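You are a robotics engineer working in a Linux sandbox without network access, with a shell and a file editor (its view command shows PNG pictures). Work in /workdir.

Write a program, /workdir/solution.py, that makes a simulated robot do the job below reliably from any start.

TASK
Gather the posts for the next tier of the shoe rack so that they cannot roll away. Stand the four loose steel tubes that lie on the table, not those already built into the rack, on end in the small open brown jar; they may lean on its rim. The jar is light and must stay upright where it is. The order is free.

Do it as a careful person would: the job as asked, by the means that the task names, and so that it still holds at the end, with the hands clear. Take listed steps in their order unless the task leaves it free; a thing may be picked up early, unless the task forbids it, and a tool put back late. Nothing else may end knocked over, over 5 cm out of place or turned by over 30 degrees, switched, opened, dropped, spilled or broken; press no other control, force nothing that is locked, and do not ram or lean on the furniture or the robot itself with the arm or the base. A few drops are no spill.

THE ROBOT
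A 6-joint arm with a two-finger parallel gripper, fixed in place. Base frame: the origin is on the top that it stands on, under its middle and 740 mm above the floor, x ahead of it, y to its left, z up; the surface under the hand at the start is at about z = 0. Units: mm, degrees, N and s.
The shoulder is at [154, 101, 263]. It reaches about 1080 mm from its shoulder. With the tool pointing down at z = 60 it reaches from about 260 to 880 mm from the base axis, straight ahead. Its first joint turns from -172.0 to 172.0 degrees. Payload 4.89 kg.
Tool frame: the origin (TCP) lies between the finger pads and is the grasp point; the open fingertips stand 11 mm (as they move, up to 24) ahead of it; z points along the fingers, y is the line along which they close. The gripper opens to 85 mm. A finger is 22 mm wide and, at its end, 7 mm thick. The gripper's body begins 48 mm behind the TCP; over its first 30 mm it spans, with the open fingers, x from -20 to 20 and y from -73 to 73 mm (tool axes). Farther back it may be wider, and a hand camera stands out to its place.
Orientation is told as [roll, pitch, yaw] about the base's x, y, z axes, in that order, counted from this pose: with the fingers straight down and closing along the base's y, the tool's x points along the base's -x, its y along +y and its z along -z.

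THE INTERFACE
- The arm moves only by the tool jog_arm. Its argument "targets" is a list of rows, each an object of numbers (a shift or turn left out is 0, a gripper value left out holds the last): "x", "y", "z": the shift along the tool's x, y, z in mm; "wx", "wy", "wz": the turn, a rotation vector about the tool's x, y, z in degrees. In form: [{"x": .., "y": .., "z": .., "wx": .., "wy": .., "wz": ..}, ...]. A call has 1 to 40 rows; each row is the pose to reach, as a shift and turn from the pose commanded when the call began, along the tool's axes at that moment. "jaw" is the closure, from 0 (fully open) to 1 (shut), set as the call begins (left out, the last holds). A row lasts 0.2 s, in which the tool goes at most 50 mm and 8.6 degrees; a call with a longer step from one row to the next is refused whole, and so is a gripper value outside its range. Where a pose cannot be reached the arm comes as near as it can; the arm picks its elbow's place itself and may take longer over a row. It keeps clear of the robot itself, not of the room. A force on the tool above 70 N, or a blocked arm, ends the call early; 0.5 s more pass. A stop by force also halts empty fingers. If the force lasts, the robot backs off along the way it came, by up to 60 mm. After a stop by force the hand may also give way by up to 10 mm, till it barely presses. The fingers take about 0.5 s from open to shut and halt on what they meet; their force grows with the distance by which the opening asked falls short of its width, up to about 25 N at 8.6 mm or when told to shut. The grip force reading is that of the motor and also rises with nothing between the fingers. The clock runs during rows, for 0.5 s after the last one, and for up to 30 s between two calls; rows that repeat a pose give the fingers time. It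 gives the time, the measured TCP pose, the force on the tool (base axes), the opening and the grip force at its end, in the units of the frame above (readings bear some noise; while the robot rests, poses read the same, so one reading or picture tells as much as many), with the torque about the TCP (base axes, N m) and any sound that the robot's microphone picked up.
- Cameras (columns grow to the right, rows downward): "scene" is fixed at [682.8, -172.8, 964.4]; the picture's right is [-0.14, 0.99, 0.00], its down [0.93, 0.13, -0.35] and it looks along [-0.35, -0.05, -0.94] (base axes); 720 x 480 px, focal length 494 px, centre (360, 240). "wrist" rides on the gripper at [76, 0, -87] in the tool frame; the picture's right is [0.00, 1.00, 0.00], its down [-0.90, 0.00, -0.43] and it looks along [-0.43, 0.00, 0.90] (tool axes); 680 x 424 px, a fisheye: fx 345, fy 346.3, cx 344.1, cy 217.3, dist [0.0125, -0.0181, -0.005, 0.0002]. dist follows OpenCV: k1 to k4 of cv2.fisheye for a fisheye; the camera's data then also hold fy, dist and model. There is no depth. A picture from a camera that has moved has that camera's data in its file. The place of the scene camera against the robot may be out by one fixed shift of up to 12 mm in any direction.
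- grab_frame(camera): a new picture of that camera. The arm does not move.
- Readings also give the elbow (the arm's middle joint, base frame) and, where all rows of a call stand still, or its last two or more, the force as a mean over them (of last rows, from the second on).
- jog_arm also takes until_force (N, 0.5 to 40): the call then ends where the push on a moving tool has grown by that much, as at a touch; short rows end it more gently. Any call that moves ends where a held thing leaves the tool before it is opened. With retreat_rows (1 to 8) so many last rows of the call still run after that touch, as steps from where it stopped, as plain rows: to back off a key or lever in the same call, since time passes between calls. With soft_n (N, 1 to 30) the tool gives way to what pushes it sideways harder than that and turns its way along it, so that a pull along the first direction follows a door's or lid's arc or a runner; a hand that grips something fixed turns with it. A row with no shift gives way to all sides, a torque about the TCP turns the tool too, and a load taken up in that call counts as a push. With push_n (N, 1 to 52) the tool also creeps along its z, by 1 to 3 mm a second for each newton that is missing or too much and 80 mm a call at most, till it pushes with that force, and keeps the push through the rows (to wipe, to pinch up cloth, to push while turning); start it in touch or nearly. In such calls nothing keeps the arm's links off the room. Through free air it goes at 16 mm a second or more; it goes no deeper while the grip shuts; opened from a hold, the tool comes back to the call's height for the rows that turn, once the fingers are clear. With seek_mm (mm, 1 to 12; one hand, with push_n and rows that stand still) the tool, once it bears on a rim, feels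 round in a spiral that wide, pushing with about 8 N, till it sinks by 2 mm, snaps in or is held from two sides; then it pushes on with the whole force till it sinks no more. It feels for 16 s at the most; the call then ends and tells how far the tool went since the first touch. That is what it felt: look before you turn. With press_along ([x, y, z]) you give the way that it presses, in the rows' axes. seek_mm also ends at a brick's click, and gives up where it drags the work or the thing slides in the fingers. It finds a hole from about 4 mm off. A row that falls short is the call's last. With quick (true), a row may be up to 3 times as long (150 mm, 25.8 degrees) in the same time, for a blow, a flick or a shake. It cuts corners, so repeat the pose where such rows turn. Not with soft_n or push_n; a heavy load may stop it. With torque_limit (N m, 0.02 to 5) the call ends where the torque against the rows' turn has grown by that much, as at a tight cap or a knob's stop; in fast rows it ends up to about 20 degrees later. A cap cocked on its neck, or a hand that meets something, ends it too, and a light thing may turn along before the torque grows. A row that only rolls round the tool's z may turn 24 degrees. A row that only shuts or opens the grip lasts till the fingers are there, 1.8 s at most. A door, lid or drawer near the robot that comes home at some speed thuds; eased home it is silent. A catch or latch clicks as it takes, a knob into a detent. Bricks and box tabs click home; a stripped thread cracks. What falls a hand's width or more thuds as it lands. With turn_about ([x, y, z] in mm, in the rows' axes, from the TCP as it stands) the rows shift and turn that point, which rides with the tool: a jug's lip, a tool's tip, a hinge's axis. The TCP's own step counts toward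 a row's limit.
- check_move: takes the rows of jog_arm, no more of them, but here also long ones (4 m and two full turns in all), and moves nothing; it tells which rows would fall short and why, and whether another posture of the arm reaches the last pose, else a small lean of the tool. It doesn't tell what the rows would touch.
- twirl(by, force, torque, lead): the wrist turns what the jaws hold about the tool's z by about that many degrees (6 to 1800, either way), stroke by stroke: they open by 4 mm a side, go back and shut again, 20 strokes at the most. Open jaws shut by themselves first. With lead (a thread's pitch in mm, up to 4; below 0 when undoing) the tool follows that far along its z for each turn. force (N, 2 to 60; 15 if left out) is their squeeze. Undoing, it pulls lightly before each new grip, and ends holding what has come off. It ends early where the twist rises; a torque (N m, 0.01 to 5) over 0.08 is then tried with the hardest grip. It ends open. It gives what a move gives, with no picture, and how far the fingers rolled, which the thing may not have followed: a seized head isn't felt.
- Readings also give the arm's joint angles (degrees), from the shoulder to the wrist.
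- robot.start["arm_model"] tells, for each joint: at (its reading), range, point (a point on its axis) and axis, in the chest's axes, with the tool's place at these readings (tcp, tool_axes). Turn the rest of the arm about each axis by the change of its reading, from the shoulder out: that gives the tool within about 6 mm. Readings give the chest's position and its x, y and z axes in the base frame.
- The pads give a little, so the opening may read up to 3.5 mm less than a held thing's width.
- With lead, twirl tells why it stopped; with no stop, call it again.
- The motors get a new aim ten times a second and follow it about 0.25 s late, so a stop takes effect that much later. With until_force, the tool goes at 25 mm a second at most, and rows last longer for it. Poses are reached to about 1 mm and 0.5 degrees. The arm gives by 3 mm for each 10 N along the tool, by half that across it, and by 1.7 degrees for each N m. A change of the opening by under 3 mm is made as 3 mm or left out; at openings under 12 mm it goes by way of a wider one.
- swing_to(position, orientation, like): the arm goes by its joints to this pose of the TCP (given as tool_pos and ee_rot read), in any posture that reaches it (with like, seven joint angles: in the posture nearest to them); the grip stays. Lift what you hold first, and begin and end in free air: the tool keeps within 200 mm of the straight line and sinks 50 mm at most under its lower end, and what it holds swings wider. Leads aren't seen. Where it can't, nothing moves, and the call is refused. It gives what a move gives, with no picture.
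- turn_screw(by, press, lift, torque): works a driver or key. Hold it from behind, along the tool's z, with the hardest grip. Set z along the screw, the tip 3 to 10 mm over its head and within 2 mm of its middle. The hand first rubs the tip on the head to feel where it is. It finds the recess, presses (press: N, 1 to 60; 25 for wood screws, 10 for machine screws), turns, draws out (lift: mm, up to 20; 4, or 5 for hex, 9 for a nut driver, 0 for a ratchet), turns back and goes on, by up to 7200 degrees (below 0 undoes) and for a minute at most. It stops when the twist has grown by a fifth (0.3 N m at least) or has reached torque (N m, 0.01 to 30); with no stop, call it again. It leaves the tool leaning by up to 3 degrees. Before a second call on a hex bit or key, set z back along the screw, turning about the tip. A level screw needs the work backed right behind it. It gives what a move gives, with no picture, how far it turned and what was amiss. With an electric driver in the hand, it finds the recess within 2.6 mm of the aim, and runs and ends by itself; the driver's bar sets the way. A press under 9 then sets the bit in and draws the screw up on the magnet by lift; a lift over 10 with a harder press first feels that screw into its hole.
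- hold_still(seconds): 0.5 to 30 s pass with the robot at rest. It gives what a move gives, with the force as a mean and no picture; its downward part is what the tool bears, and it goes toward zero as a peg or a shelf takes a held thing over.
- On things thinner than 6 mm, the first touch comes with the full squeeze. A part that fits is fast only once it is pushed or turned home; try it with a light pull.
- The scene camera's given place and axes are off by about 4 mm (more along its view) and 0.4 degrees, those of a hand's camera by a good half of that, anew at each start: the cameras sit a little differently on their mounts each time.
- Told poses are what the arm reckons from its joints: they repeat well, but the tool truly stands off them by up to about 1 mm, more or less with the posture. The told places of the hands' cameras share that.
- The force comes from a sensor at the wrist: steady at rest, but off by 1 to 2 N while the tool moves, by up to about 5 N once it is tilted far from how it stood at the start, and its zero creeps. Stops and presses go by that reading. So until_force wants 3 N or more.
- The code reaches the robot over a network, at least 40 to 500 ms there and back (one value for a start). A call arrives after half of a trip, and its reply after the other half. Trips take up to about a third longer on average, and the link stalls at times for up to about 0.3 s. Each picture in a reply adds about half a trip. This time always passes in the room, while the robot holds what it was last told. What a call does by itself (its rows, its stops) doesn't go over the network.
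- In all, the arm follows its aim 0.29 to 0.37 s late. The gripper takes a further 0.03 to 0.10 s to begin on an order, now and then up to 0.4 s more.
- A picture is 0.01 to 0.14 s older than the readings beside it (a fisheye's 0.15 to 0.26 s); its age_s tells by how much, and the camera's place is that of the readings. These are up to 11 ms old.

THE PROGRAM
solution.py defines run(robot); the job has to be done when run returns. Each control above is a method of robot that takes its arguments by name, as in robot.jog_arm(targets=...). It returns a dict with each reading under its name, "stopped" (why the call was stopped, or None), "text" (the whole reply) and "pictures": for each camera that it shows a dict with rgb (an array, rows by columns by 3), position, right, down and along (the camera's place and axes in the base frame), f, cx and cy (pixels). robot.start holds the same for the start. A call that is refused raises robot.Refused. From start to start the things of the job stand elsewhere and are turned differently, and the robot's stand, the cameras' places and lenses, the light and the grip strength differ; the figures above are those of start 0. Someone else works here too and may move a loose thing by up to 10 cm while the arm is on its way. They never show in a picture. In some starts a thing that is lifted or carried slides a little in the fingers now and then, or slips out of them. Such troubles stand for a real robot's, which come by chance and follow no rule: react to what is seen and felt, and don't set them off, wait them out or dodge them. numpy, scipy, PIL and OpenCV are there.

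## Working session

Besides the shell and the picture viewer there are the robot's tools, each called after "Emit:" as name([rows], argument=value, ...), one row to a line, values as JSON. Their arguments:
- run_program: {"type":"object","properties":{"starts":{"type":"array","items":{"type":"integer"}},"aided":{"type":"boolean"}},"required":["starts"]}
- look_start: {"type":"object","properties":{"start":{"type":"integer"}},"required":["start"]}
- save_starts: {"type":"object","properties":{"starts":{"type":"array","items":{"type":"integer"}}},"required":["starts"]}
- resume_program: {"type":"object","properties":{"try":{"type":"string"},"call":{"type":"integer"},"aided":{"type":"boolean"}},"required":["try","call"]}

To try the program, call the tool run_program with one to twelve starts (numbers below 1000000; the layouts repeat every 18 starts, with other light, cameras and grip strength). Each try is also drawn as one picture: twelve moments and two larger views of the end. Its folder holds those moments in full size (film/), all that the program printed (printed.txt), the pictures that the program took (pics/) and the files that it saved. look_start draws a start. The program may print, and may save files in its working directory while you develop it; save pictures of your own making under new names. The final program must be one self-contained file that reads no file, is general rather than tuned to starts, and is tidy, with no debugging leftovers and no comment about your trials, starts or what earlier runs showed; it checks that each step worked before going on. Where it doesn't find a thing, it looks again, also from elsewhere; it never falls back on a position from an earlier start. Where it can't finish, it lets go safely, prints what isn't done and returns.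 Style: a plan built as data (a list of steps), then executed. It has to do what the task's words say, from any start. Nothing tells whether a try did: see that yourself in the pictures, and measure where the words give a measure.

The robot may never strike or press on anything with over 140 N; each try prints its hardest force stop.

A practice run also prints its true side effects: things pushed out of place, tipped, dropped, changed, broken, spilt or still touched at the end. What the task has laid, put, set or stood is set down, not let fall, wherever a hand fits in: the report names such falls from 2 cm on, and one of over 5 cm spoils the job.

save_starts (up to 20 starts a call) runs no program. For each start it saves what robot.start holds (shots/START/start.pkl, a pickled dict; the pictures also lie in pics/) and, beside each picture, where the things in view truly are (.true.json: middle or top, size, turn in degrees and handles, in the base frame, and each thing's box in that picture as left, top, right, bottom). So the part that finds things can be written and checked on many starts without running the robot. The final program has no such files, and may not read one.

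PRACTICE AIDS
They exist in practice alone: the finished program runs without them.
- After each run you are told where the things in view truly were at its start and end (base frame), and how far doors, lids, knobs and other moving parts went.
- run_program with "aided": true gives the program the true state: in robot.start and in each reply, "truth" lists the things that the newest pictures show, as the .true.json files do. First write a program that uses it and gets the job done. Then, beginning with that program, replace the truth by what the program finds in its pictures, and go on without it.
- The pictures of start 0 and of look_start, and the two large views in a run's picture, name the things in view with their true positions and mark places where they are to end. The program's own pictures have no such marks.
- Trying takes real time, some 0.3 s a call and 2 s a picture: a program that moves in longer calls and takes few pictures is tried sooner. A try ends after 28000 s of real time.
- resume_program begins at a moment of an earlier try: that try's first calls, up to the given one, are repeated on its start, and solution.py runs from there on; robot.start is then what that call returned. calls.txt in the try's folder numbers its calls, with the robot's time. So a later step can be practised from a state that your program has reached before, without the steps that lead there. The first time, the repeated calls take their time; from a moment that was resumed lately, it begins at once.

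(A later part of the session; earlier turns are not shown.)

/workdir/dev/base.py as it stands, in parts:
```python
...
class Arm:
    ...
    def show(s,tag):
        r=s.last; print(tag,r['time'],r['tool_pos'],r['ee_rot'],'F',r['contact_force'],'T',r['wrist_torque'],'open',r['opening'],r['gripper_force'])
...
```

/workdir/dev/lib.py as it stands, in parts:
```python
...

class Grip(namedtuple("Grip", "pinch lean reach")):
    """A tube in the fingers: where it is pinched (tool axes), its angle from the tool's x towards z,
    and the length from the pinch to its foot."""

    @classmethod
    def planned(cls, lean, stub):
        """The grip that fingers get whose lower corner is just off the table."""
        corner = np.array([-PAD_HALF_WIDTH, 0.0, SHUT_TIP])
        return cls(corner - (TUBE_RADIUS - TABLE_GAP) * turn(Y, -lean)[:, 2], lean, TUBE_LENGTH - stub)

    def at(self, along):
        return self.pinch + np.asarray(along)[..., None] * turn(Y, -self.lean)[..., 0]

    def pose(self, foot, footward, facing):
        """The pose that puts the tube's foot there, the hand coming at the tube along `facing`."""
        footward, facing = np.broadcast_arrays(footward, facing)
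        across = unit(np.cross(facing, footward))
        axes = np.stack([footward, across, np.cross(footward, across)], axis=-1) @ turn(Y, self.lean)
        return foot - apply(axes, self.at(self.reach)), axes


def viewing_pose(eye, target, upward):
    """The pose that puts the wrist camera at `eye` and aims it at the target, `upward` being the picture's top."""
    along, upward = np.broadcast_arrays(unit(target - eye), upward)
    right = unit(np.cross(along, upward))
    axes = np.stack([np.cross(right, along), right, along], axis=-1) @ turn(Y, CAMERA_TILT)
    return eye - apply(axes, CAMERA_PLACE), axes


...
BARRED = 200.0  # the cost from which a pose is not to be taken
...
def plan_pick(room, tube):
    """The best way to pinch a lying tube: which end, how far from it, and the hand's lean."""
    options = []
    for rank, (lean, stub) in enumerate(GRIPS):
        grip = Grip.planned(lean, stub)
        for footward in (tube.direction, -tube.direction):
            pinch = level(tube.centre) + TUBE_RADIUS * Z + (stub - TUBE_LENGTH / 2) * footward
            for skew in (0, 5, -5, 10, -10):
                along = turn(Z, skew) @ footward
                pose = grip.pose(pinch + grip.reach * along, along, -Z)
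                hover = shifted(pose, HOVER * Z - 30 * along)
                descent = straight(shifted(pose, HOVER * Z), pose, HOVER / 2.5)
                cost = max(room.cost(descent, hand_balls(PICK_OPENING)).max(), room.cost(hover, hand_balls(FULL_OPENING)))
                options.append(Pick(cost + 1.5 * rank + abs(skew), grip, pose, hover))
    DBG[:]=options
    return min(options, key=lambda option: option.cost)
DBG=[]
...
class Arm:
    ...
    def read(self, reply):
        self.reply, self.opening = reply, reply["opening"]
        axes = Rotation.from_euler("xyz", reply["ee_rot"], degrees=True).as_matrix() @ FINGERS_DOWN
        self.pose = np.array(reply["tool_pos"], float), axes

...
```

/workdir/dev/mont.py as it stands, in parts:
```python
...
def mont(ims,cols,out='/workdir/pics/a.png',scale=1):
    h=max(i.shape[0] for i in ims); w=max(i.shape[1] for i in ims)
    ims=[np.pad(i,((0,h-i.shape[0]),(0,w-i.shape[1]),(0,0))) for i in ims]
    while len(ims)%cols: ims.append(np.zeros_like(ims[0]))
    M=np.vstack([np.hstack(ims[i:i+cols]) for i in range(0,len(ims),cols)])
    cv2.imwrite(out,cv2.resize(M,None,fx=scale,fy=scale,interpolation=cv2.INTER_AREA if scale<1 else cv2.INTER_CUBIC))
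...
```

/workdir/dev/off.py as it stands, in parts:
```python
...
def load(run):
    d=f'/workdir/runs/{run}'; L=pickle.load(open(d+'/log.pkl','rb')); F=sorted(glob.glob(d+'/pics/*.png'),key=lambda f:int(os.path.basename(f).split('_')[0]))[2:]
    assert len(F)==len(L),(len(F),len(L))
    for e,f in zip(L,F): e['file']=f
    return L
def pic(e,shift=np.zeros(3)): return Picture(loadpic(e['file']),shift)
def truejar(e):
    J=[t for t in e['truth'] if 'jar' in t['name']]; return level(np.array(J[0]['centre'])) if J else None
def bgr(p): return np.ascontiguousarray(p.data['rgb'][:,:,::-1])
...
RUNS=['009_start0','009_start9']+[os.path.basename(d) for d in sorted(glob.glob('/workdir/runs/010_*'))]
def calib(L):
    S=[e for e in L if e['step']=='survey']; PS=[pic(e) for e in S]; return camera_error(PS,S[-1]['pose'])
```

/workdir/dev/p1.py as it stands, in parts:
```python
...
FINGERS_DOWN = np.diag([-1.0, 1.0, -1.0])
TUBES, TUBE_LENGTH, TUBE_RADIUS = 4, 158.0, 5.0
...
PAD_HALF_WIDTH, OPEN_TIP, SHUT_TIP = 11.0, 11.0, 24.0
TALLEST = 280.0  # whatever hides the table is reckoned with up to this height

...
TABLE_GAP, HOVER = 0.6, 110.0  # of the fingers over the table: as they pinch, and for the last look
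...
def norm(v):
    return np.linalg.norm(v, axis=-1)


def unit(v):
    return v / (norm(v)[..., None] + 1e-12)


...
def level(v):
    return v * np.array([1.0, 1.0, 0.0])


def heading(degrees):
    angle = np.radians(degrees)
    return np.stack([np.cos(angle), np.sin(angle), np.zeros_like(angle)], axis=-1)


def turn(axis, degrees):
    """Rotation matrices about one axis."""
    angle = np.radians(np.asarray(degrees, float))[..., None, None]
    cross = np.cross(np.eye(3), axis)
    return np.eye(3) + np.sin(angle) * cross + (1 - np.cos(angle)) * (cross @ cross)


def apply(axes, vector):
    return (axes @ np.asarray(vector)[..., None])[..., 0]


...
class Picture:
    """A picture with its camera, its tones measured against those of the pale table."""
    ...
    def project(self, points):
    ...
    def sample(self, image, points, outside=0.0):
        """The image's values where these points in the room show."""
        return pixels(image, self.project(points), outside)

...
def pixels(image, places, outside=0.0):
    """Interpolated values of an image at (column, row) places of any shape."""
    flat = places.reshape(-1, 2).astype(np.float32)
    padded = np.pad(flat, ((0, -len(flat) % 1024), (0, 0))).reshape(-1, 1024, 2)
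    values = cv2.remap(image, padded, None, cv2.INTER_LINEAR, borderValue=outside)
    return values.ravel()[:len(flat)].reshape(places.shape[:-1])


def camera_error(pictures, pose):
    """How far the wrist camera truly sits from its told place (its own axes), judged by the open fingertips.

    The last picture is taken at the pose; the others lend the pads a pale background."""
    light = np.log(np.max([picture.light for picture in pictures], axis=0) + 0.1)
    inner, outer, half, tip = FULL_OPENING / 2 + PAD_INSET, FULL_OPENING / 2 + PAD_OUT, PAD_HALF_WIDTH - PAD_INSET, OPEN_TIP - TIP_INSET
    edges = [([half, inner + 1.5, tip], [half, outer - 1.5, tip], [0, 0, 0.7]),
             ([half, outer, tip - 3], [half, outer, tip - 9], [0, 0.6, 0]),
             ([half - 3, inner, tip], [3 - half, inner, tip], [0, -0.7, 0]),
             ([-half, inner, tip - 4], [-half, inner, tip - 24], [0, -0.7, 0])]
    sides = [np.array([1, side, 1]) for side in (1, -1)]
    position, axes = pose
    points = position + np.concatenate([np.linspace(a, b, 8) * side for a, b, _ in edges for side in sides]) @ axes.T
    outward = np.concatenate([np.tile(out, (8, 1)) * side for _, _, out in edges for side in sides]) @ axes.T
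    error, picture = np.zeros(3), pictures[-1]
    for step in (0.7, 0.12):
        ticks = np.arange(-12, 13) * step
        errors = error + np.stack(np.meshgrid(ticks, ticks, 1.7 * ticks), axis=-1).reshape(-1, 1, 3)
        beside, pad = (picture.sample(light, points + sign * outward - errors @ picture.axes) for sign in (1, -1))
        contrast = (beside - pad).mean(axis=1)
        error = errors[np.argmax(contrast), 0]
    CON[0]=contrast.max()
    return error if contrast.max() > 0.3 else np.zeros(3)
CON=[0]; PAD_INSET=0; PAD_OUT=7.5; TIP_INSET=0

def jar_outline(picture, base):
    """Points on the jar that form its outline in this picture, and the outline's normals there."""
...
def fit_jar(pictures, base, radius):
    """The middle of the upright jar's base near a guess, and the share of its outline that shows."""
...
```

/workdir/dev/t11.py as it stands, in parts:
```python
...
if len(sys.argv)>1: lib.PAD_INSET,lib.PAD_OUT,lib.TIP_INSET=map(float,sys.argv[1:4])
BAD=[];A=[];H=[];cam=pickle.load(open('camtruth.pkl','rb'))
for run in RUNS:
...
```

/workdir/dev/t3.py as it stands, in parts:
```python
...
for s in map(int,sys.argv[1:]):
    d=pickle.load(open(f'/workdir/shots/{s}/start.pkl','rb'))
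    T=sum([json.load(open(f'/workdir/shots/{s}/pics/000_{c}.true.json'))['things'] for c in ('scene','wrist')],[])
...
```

View /workdir/pics/a.png

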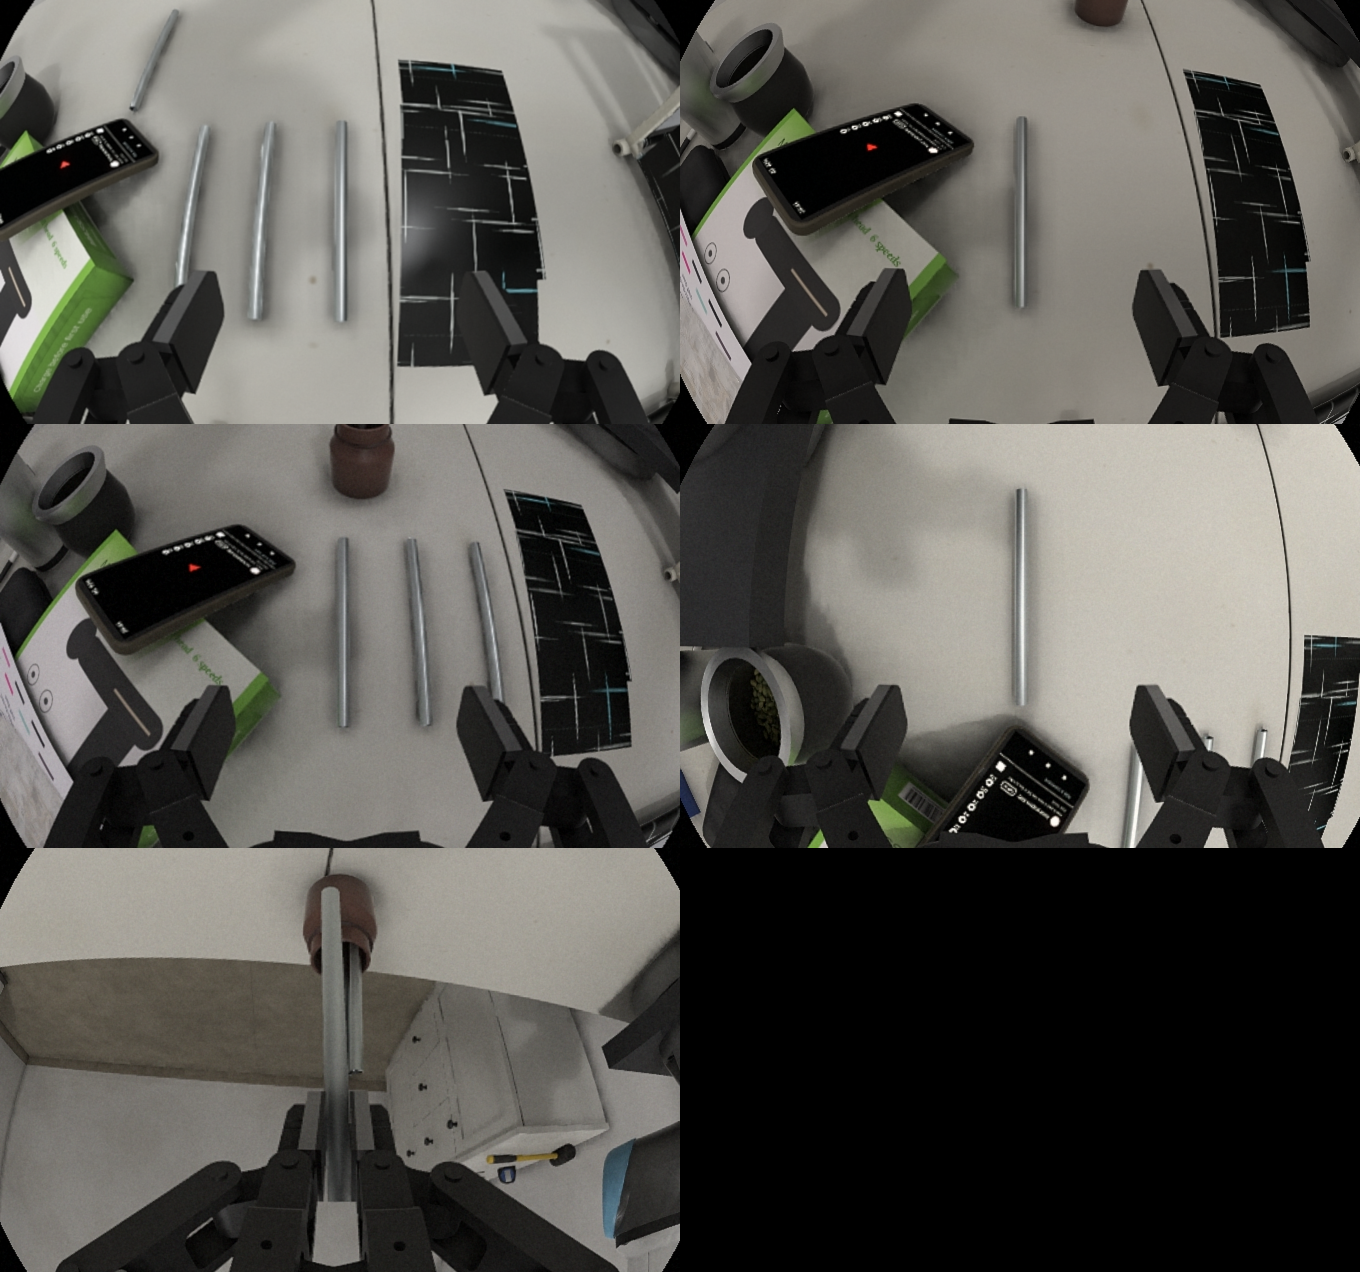

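```bash
cd /workdir/dev; cat > t12.py <<'EOF'
from off import *
cam=pickle.load(open('camtruth.pkl','rb')); np.set_printoptions(precision=2,linewidth=150)
inner,outer,half,tip=42.5,50,11,11
edges = [([half, inner + 1.5, tip], [half, outer - 1.5, tip], [0, 0, 1]),
             ([half, outer, tip - 3], [half, outer, tip - 9], [0, 1, 0]),
             ([half - 3, inner, tip], [3 - half, inner, tip], [0, 0, 1]),
             ([-half, inner, tip - 4], [-half, inner, tip - 24], [-1, 0, 0])]
O=[];ims=[]
for run in RUNS:
    L=load(run); S=[e for e in L if e['step']=='survey']; PS=[pic(e) for e in S]; p=PS[-1]; P,R=S[-1]['pose']
    light=np.log(np.max([q.light for q in PS],axis=0)+.1); p.position=p.position+calib(L)@p.axes
    row=[]; ts=np.arange(-3,3.01,.1)
    im=cv2.resize((np.exp(light)*180).clip(0,255).astype(np.uint8),None,fx=4,fy=4,interpolation=cv2.INTER_CUBIC)[...,None].repeat(3,2)
    for a,b,o in edges:
        r=[]
        for side in ([1,1,1],[1,-1,1]):
            pts=(np.linspace(a,b,8)[:,None]+ts[:,None]*np.array(o))*side; g=np.gradient(p.sample(light,P+pts@R.T).mean(0)); w=np.maximum(g-.6*g.max(),0); r.append((w@ts)/w.sum())
            for q in p.project(P+np.linspace(a,b,8)*side@R.T): cv2.circle(im,tuple(map(int,q*4+1.5)),1,(0,0,255),-1)
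        row.append(np.mean(r))
    O.append(row); print(run,np.array(row),S[-1]['opening']); c=(p.project(P+R@[0,-46,0])*4).astype(int); ims.append(im[c[1]-220:c[1]+200,c[0]-150:c[0]+150])
print(np.mean(O,0)); mont(ims,5)
E=[]
for s in range(38):
    d=pickle.load(open(f'/workdir/shots/{s}/start.pkl','rb')); R=Rotation.from_euler('xyz',d['ee_rot'],degrees=True).as_matrix()@FINGERS_DOWN
    e=camera_error([Picture(d['pictures']['wrist'])],(np.array(d['tool_pos']),R))
    if CON[0]>.4: E.append(e)
print(len(E),np.mean(E,0),np.median(E,0),np.std(E,0))
EOF
python t12.py
```

```text
009_start0 [-2.72 -0.93 -0.   -0.62] 85.1
009_start9 [-2.78 -0.96 -0.09 -0.45] 85.3
010_start11 [-0.61 -0.03  0.59 -1.9 ] 85.1
010_start12 [-0.75 -0.22  0.66 -1.62] 85.3
010_start14 [-2.78 -0.93  0.04 -0.34] 85.2
010_start17 [-0.45 -0.18  0.66 -1.94] 85.3
010_start23 [-0.53 -0.17  0.73 -1.82] 85.2
010_start27 [-2.9  -1.17 -0.12 -0.35] 85.3
010_start6 [-0.52 -0.16  1.2  -1.59] 85.2
010_start8 [-0.7  -0.14  0.51 -1.78] 85.1
[-1.47 -0.49  0.42 -1.24]
33 [-0.32 -1.32 -0.86] [-0.34 -1.52 -2.38] [1.97 2.04 6.57]
```

View /workdir/pics/a.png

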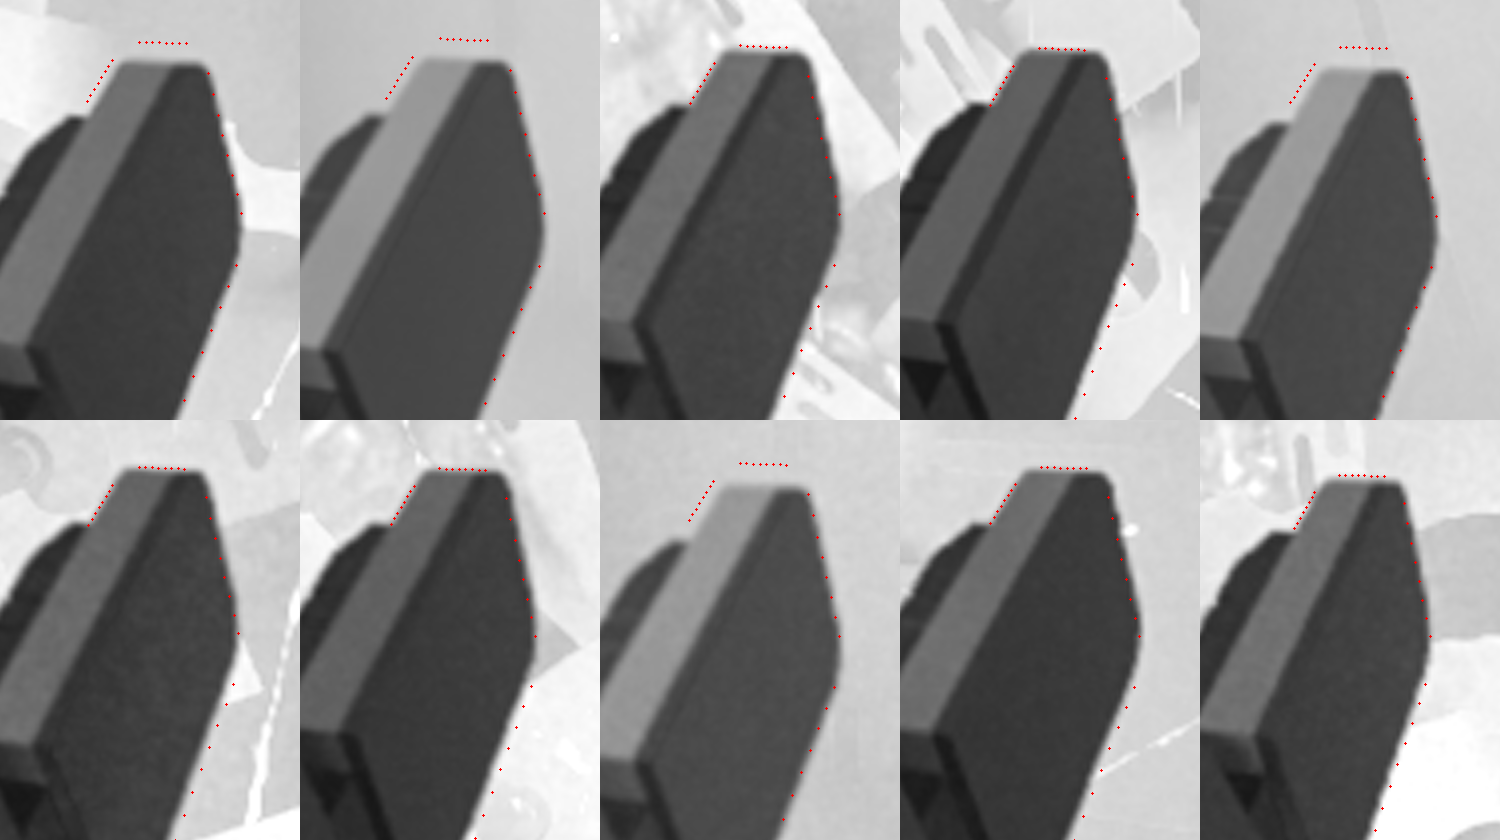

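```bash
cd /workdir/dev; python - <<'EOF'
s=open('p1.py').read()
a=s.index('    inner, outer, half, tip ='); b=s.index('    error, picture = np.zeros(3), pictures[-1]')
s=s[:a]+'''    edges = np.array([PAD_OUTLINE, np.multiply(PAD_OUTLINE, [1, -1, 1])]).reshape(-1, 3, 3)
    position, axes = pose
    points = position + np.linspace(edges[:, 0], edges[:, 1], 8).reshape(-1, 3) @ axes.T
    outward = np.tile(edges[:, 2], (8, 1)) @ axes.T
'''+s[b:]
s=s.replace("CON=[0]; PAD_INSET=0; PAD_OUT=7.5; TIP_INSET=0","CON=[0]")
s=s.replace('''TALLEST =''','''PAD_OUTLINE = [  # edges of an open pad that the wrist camera sees against the room: start, end, outward
    [(11.0, 44.0, 8.4), (11.0, 48.0, 8.4), (0.0, 0.0, 0.8)],
    [(11.0, 49.1, 7.0), (11.0, 49.1, 2.0), (0.0, 0.6, 0.0)],
    [(7.0, 42.5, 11.0), (-7.0, 42.5, 11.0), (0.0, -0.6, 0.0)],
    [(-10.6, 42.5, 7.0), (-10.6, 42.5, -13.0), (0.0, -0.6, 0.0)]]
TALLEST =''')
open('p1.py','w').write(s)
s=open('p2.py').read()
a=s.index('class Grip('); b=s.index('def viewing_pose')
s=s[:a]+'''class Grip(namedtuple("Grip", "pinch lean swerve reach")):
    """A tube in the fingers: where it is pinched (tool axes), its angles from the tool's x towards z
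    and towards y, and its length from the pinch to its foot."""

    @classmethod
    def planned(cls, lean, stub):
        """The grip that fingers get whose lower corner is just off the table."""
        corner = np.array([-PAD_HALF_WIDTH, 0.0, SHUT_TIP])
        return cls(corner - (TUBE_RADIUS - TABLE_GAP) * turn(Y, -lean)[:, 2], lean, 0.0, TUBE_LENGTH - stub)

    @property
    def axes(self):
        """Footward, sideways and away from the hand, as columns in tool axes."""
        return turn(Y, -self.lean) @ turn(Z, self.swerve)

    @property
    def foot(self):
        return self.at(self.reach)

    def at(self, along):
        return self.pinch + np.asarray(along)[..., None] * self.axes[..., 0]

    def pose(self, foot, footward, facing):
        """The pose that puts the tube's foot there, the hand coming at the tube along `facing`."""
        footward, facing = np.broadcast_arrays(footward, facing)
        across = unit(np.cross(facing, footward))
        axes = np.stack([footward, across, np.cross(footward, across)], axis=-1) @ self.axes.T
        return foot - apply(axes, self.foot), axes


'''+s[b:]
s=s.replace("cost + 1.5 * rank + abs(skew)","cost + 1.5 * rank + (skew != 0) * BARRED / 2 + abs(skew)")
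open('p2.py','w').write(s)
EOF
cat > p2b.py <<'EOF'


def measure_grip(picture, pose, grip):
    """The grip as the picture shows it, by the tube's foot against the jar and its stub against the room;
    None if the foot does not show."""
    position, axes = pose

    def tone(image, grips, along, places):
        """The image at places (footward, sideways, away from the hand) about a point of each tube."""
        points = grips.at(along)[..., None, :] + places @ np.swapaxes(grips.axes, -1, -2)
        return picture.sample(image, position + points @ axes.T, np.nan)

    def end_step(image, grips, along, depth):
        arc = TUBE_RADIUS * heading(np.linspace(-45, 45, 7)) @ np.array([-Z, Y, X])
        return np.nan_to_num(tone(image, grips, along, arc - depth * X) - tone(image, grips, along, arc + depth * X))

    for _ in range(2):
        grips = grip._replace(swerve=np.arange(-4, 4.01, 0.05))
        flank = -np.arange(5, 25.0, 2)[:, None] * X
        flanks = sum(sign * tone(picture.unlike_jar, grips, grip.reach, flank + side * (TUBE_RADIUS - sign * 0.8) * Y)
                     for side in (1, -1) for sign in (1, -1))
        grip = grip._replace(swerve=grips.swerve[np.argmax(np.nan_to_num(flanks).mean(axis=-1))])
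        leans, slides = np.meshgrid(grip.lean + np.arange(-15, 15.1, 0.15), np.arange(-15, 25.1, 0.5))
        grips = grip._replace(lean=leans, reach=grip.reach + slides)
        foot = end_step(picture.unlike_jar, grips, grips.reach, 1.2).mean(axis=-1)
        stub = np.abs(end_step(np.log(picture.light + 0.1), grips, grips.reach - TUBE_LENGTH, 0.7))
        stub = np.sort(np.minimum(stub, 0.3), axis=-1)[..., :5].mean(axis=-1)
        best = np.unravel_index(np.argmax(foot / (foot.max() + 1e-6) + 2 * stub - np.abs(slides) / 60), foot.shape)
        grip = grip._replace(lean=leans[best], reach=grips.reach[best])
    DBG[:]=[foot[best],stub[best],np.nanmax(flanks.mean(axis=-1))]
    return grip if foot[best] > 0.12 else None
EOF
cat p1.py p2.py p2b.py p3.py > lib.py
cat >> off.py <<'EOF'
def G(t): return Grip(*t) if len(t)==4 else Grip(t[0],t[1],0.,t[2])
EOF
cat > t11.py <<'EOF'
from off import *
A=[];H=[];BAD=[];cam=pickle.load(open('camtruth.pkl','rb'))
for run in RUNS:
    L=load(run); sh=calib(L); line=f'{run} {sh} c{CON[0]:.2f} d{sh-cam[run][:3]}'
    for i,e in enumerate(L):
        if e['step']=='gauge' and L[i+1]['step']!='gauge':
            p=pic(e,sh); g=G(e['grip']); P,R=e['pose']; g2=measure_grip(p,e['pose'],g); gt=G(L[i+1]['grip'])
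            if g2 is None: line+=f' NOGRIP{np.array(DBG)*10}'; BAD.append(bgr(p)); continue
            j,shown=fit_jar([p],e['jar'],8.); f=unit(level(R[:,2])); M=np.array([f,np.cross(Z,f),Z])
            te=M@R@(g2.foot-gt.foot); je=M@(j-truejar(e)); A.append([g2.lean-gt.lean,g2.reach-gt.reach,*te,*je[:2],je[0]-te[0],je[1]-te[1],shown,*DBG])
            line+=f' [{g.lean:.0f}/{g.reach:.0f} {te} j{je[:2]}]'
            if norm(te)>5 or norm(je)>4:
                im=bgr(p); o,_=jar_outline(p,j)
                for q in p.project(np.r_[o,[P+R@g2.foot,P+R@g2.at(g2.reach-158)]]): cv2.circle(im,tuple(map(int,q)),1,(0,255,255),-1)
                BAD.append(im[:,230:450])
    print(line)
np.set_printoptions(precision=2,linewidth=150)
print('lean reach tipf tipy tipz jarf jary relf rely shown foot stub flank')
for f in (np.mean,np.std,np.min,np.max): print(f(A,axis=0))
if BAD: mont(BAD[:14],7)
EOF
python t11.py
```

```text
009_start0 [ 1.6 -1.2  2.6] c0.82 d[ 0.4 -1.9  0.7] [35/116 [-1.7  0.4 -0.8] j[-3.6 -1.1]] [45/118 [-0.8 -1.  -1.1] j[-2.2 -0.8]] [45/118 [-0.6 -1.  -0.6] j[-1.7 -1.4]] [45/118 [-0.3 -1.6 -1.2] j[-1.5 -1.3]]
009_start9 [ 1.8 -0.6  5.2] c0.61 d[ 1.2 -1.1  0.8] [45/118 [ 0.6  0.6 -0. ] j[1.1 0.2]] [35/116 [ 1.7  0.6 -0.9] j[-0.5 -0.3]] [45/118 [ 0.9  1.  -1.3] j[0.6 0.2]]
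010_start11 [1.3 0.7 0. ] c0.80 d[ 1.5 -1.2  1.6] [45/118 [-2.1  0.6 -1.8] j[-2.2  0.7]] [35/116 [ 0.6  0.6 -1.3] j[-3.   0.2]] [45/118 [-1.2  0.2 -2. ] j[-3.1  0.5]] [35/116 [-0.9 -2.6 -1.5] j[-2.6  0.4]]
010_start12 [ 0.7 -0.6 -1.6] c0.90 d[-2.8 -1.3  0.5] [35/116 [-0.6 -0.7 -1.1] j[-2.1 -0.8]] [35/116 [ 1.4 -3.4 -0.7] j[-0.4 -0.9]] [35/116 [-0.3 -0.3 -1.3] j[-1.6 -0.7]] [45/131 [-0.7  0.2 -0.8] j[ 0.2 -1. ]]
010_start14 [-0.5  1.2 -1.8] c0.57 d[-0.1  0.7 -1.2] [45/131 [-2.8  2.4 -1.2] j[-2.2 -1. ]] [35/116 [-1.7 -0.3 -0.3] j[-2.4 -1.1]] [45/118 [-13.9  -0.5  17.7] j[-2.3 -0.4]] [45/131 [-1.5 -2.4 -0.4] j[-1.7 -0.7]]
010_start17 [ 2.5 -1.2 -0.4] c0.90 d[ 1.5 -0.5  0.3] [35/116 [-1.3  0.9 -1.7] j[-6.5  1.8]] [45/131 [-0.7  0.7 -1.5] j[-2.3  1.2]] [45/118 [ 0.3  0.4 -0.9] j[-1.3  1.1]] [45/118 [-1.1  0.7 -0.3] j[-1.   0.4]]
010_start23 [-0.8  1.9 -2.8] c0.86 d[-1.9  0.   1.3] [35/116 [-24.7  -0.5  18.7] j[-1.9  0. ]] [45/131 [-1.4 -1.2 -0.8] j[-0.9 -0.4]] [25/110 [ 0.6 -0.5 -1.9] j[-1.5  0.5]] [45/118 [-11.7   0.3  14.4] j[0.1 0.4]]
010_start27 [0.5 1.4 1. ] c0.59 d[0.8 0.3 0.1] [45/131 [ 0.1  2.8 -1.2] j[ 0.7 -0.6]] [35/116 [ 1.   0.5 -1.4] j[-1.1 -0.9]] [45/118 [ 0.1 -0.8 -1.3] j[ 0.5 -0.1]] [45/131 [ 0.6 -2.2 -1.1] j[ 0.9 -0.4]]
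010_start6 [ 2.1  3.5 -1.4] c0.83 d[-0.5 -3.5  0.8] [25/110 [-1.8 -0.7 -0.1] j[-3.7 -0.4]] [48/117 [-8.9 -1.4 10.7] j[-0.4 -2.2]] [45/118 [-9.6 -1.4 14.5] j[ 0.8 -0.9]] [45/131 [-0.2 -6.5 -1.2] j[ 0.3 -1.8]]
010_start8 [-2.6  0.9 -7.9] c0.83 d[ 0.7 -0.3  0.2] [25/110 [-1.9  0.6 -1.5] j[-5.6  0.5]] [45/118 [-11.   -0.7  11.7] j[-1.4 -0.9]] [45/118 [ 0.4 -0.5 -1.2] j[-1.3 -0.5]] [45/118 [-11.3  -0.2  14.2] j[-1.4 -0.5]]
lean reach tipf tipy tipz jarf jary relf rely shown foot stub flank
[-1.57 -1.29 -2.73 -0.44  1.73 -1.5  -0.33  1.23  0.11  0.68  0.6   0.22  1.23]
[3.24 5.18 5.35 1.57 6.12 1.64 0.83 5.57 1.43 0.16 0.08 0.08 0.11]
[-14.35 -15.68 -24.73  -6.54  -2.01  -6.49  -2.15  -5.19  -3.45   0.26   0.44   0.06   0.95]
[ 0.85  2.15  1.7   2.75 18.7   1.05  1.76 22.81  4.76  0.9   0.87  0.3   1.55]
```

View /workdir/pics/a.png

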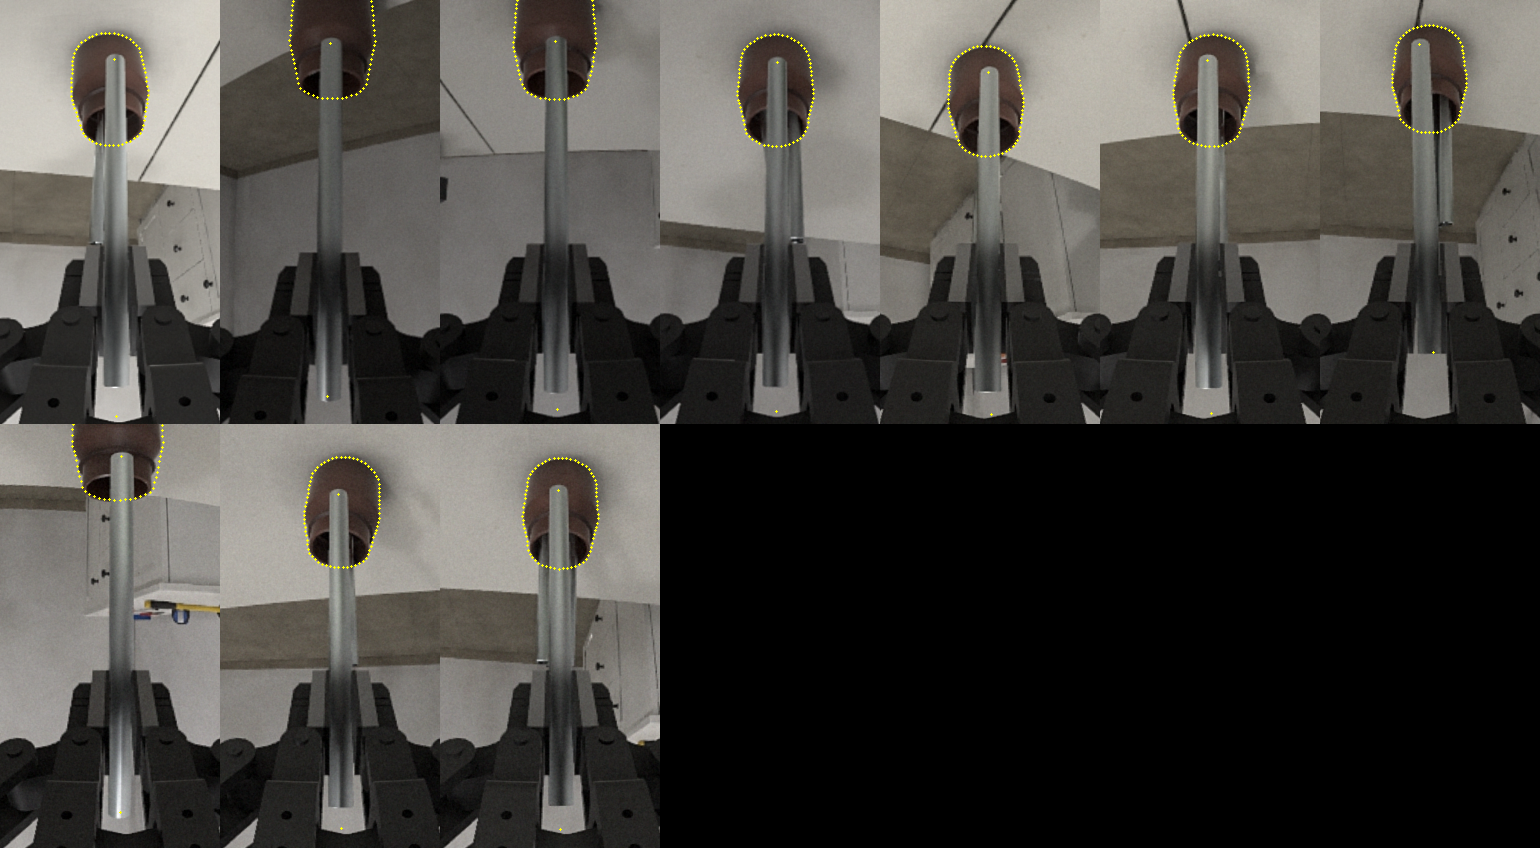

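```bash
cd /workdir/dev; cat > t13.py <<'EOF'
from off import *
np.set_printoptions(precision=2,linewidth=150)
D={}
for run in RUNS:
    L=load(run); sh=calib(L)
    for e in L:
        if e['step'] in('survey','gauge','inspect','carry') and e['n']<2 and truejar(e) is not None:
            p=pic(e,sh); J=truejar(e); o,n=jar_outline(p,J); ts=np.arange(-3,3.01,.2); sc=345/norm(o-p.position)
            prof=pixels(p.unlike_jar,p.project(o)[:,None]+(ts*sc[:,None])[...,None]*n[:,None],np.nan); g=np.nan_to_num(np.gradient(prof,axis=1)); w=np.maximum(g-.5*g.max(1,keepdims=True),0); d=(w*ts).sum(1)/(w.sum(1)+1e-9)
            for z,x,s in zip(o[:,2],d,g.max(1)*5):
                if s>.08: D.setdefault((e['step'],[0.5,4.5,20,46,48,63,79,81][np.searchsorted([0.5,4.5,20,46,48,63,79,81],z)]),[]).append(x)
for k in sorted(D): print(k,len(D[k]),np.percentile(D[k],[25,50,75]))
L=load('010_start6'); e=[e for e in L if e['step']=='approach'][-1]
L=load('010_start23'); e=[e for e in L if e['step']=='approach'][0]; p=pic(e,calib(L)); ims=[]
for run,st,k in (('010_start23','approach',0),('010_start11','approach',0),('010_start8','gauge',1),('010_start11','gauge',0)):
    L=load(run); e=[e for e in L if e['step']==st][k]; p=pic(e,calib(L)); J=truejar(e); im=cv2.resize(bgr(p),None,fx=3,fy=3,interpolation=cv2.INTER_CUBIC)
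    for q in p.project(jar_outline(p,J)[0]): cv2.circle(im,tuple(map(int,q*3+1)),1,(0,255,255),-1)
    ims.append(cv2.getRectSubPix(im,(380,420),tuple(map(float,p.project(J+40*Z)*3))))
mont(ims,4)
EOF
python t13.py
```

```text
('carry', 0.5) 107 [-1.31  0.36  1.41]
('carry', 4.5) 123 [-1.16 -0.2   1.04]
('carry', 20) 75 [-2.04 -1.2  -0.22]
('carry', 46) 171 [-1.9  -0.95 -0.08]
('carry', 48) 63 [-1.69 -0.96  0.33]
('carry', 63) 118 [-2.14 -1.56 -0.36]
('carry', 79) 136 [-2.21 -1.63 -0.57]
('carry', 81) 210 [-2.26 -1.73 -0.82]
('gauge', 0.5) 116 [-1.08  0.26  1.03]
('gauge', 4.5) 156 [-1.54 -0.28  0.65]
('gauge', 20) 105 [-2.08 -1.24 -0.54]
('gauge', 46) 197 [-1.52 -0.88  0.03]
('gauge', 48) 68 [-1.15 -0.55  0.28]
('gauge', 63) 145 [-2.22 -1.5  -0.67]
('gauge', 79) 152 [-2.2  -1.57 -0.67]
('gauge', 81) 259 [-2.1  -1.64 -0.84]
('inspect', 4.5) 758 [-2.55 -2.21 -1.13]
('inspect', 20) 272 [-2.32 -1.47 -0.65]
('inspect', 46) 412 [-1.37 -0.59  0.2 ]
('inspect', 48) 2866 [-1.28 -0.52  0.29]
('inspect', 63) 259 [-1.59 -0.76  0.1 ]
('inspect', 79) 278 [-1.74 -0.93 -0.23]
('inspect', 81) 1845 [-1.75 -1.18 -0.42]
('survey', 0.5) 333 [-1.95 -0.67 -0.1 ]
('survey', 4.5) 638 [-1.62 -0.69  0.11]
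('survey', 20) 220 [-2.15 -1.58 -0.87]
('survey', 46) 406 [-1.81 -1.16 -0.15]
('survey', 48) 1101 [-1.46 -0.64  0.2 ]
('survey', 63) 253 [-1.7  -0.89 -0.07]
('survey', 79) 266 [-1.93 -1.29 -0.5 ]
('survey', 81) 932 [-1.98 -1.4  -0.72]
```

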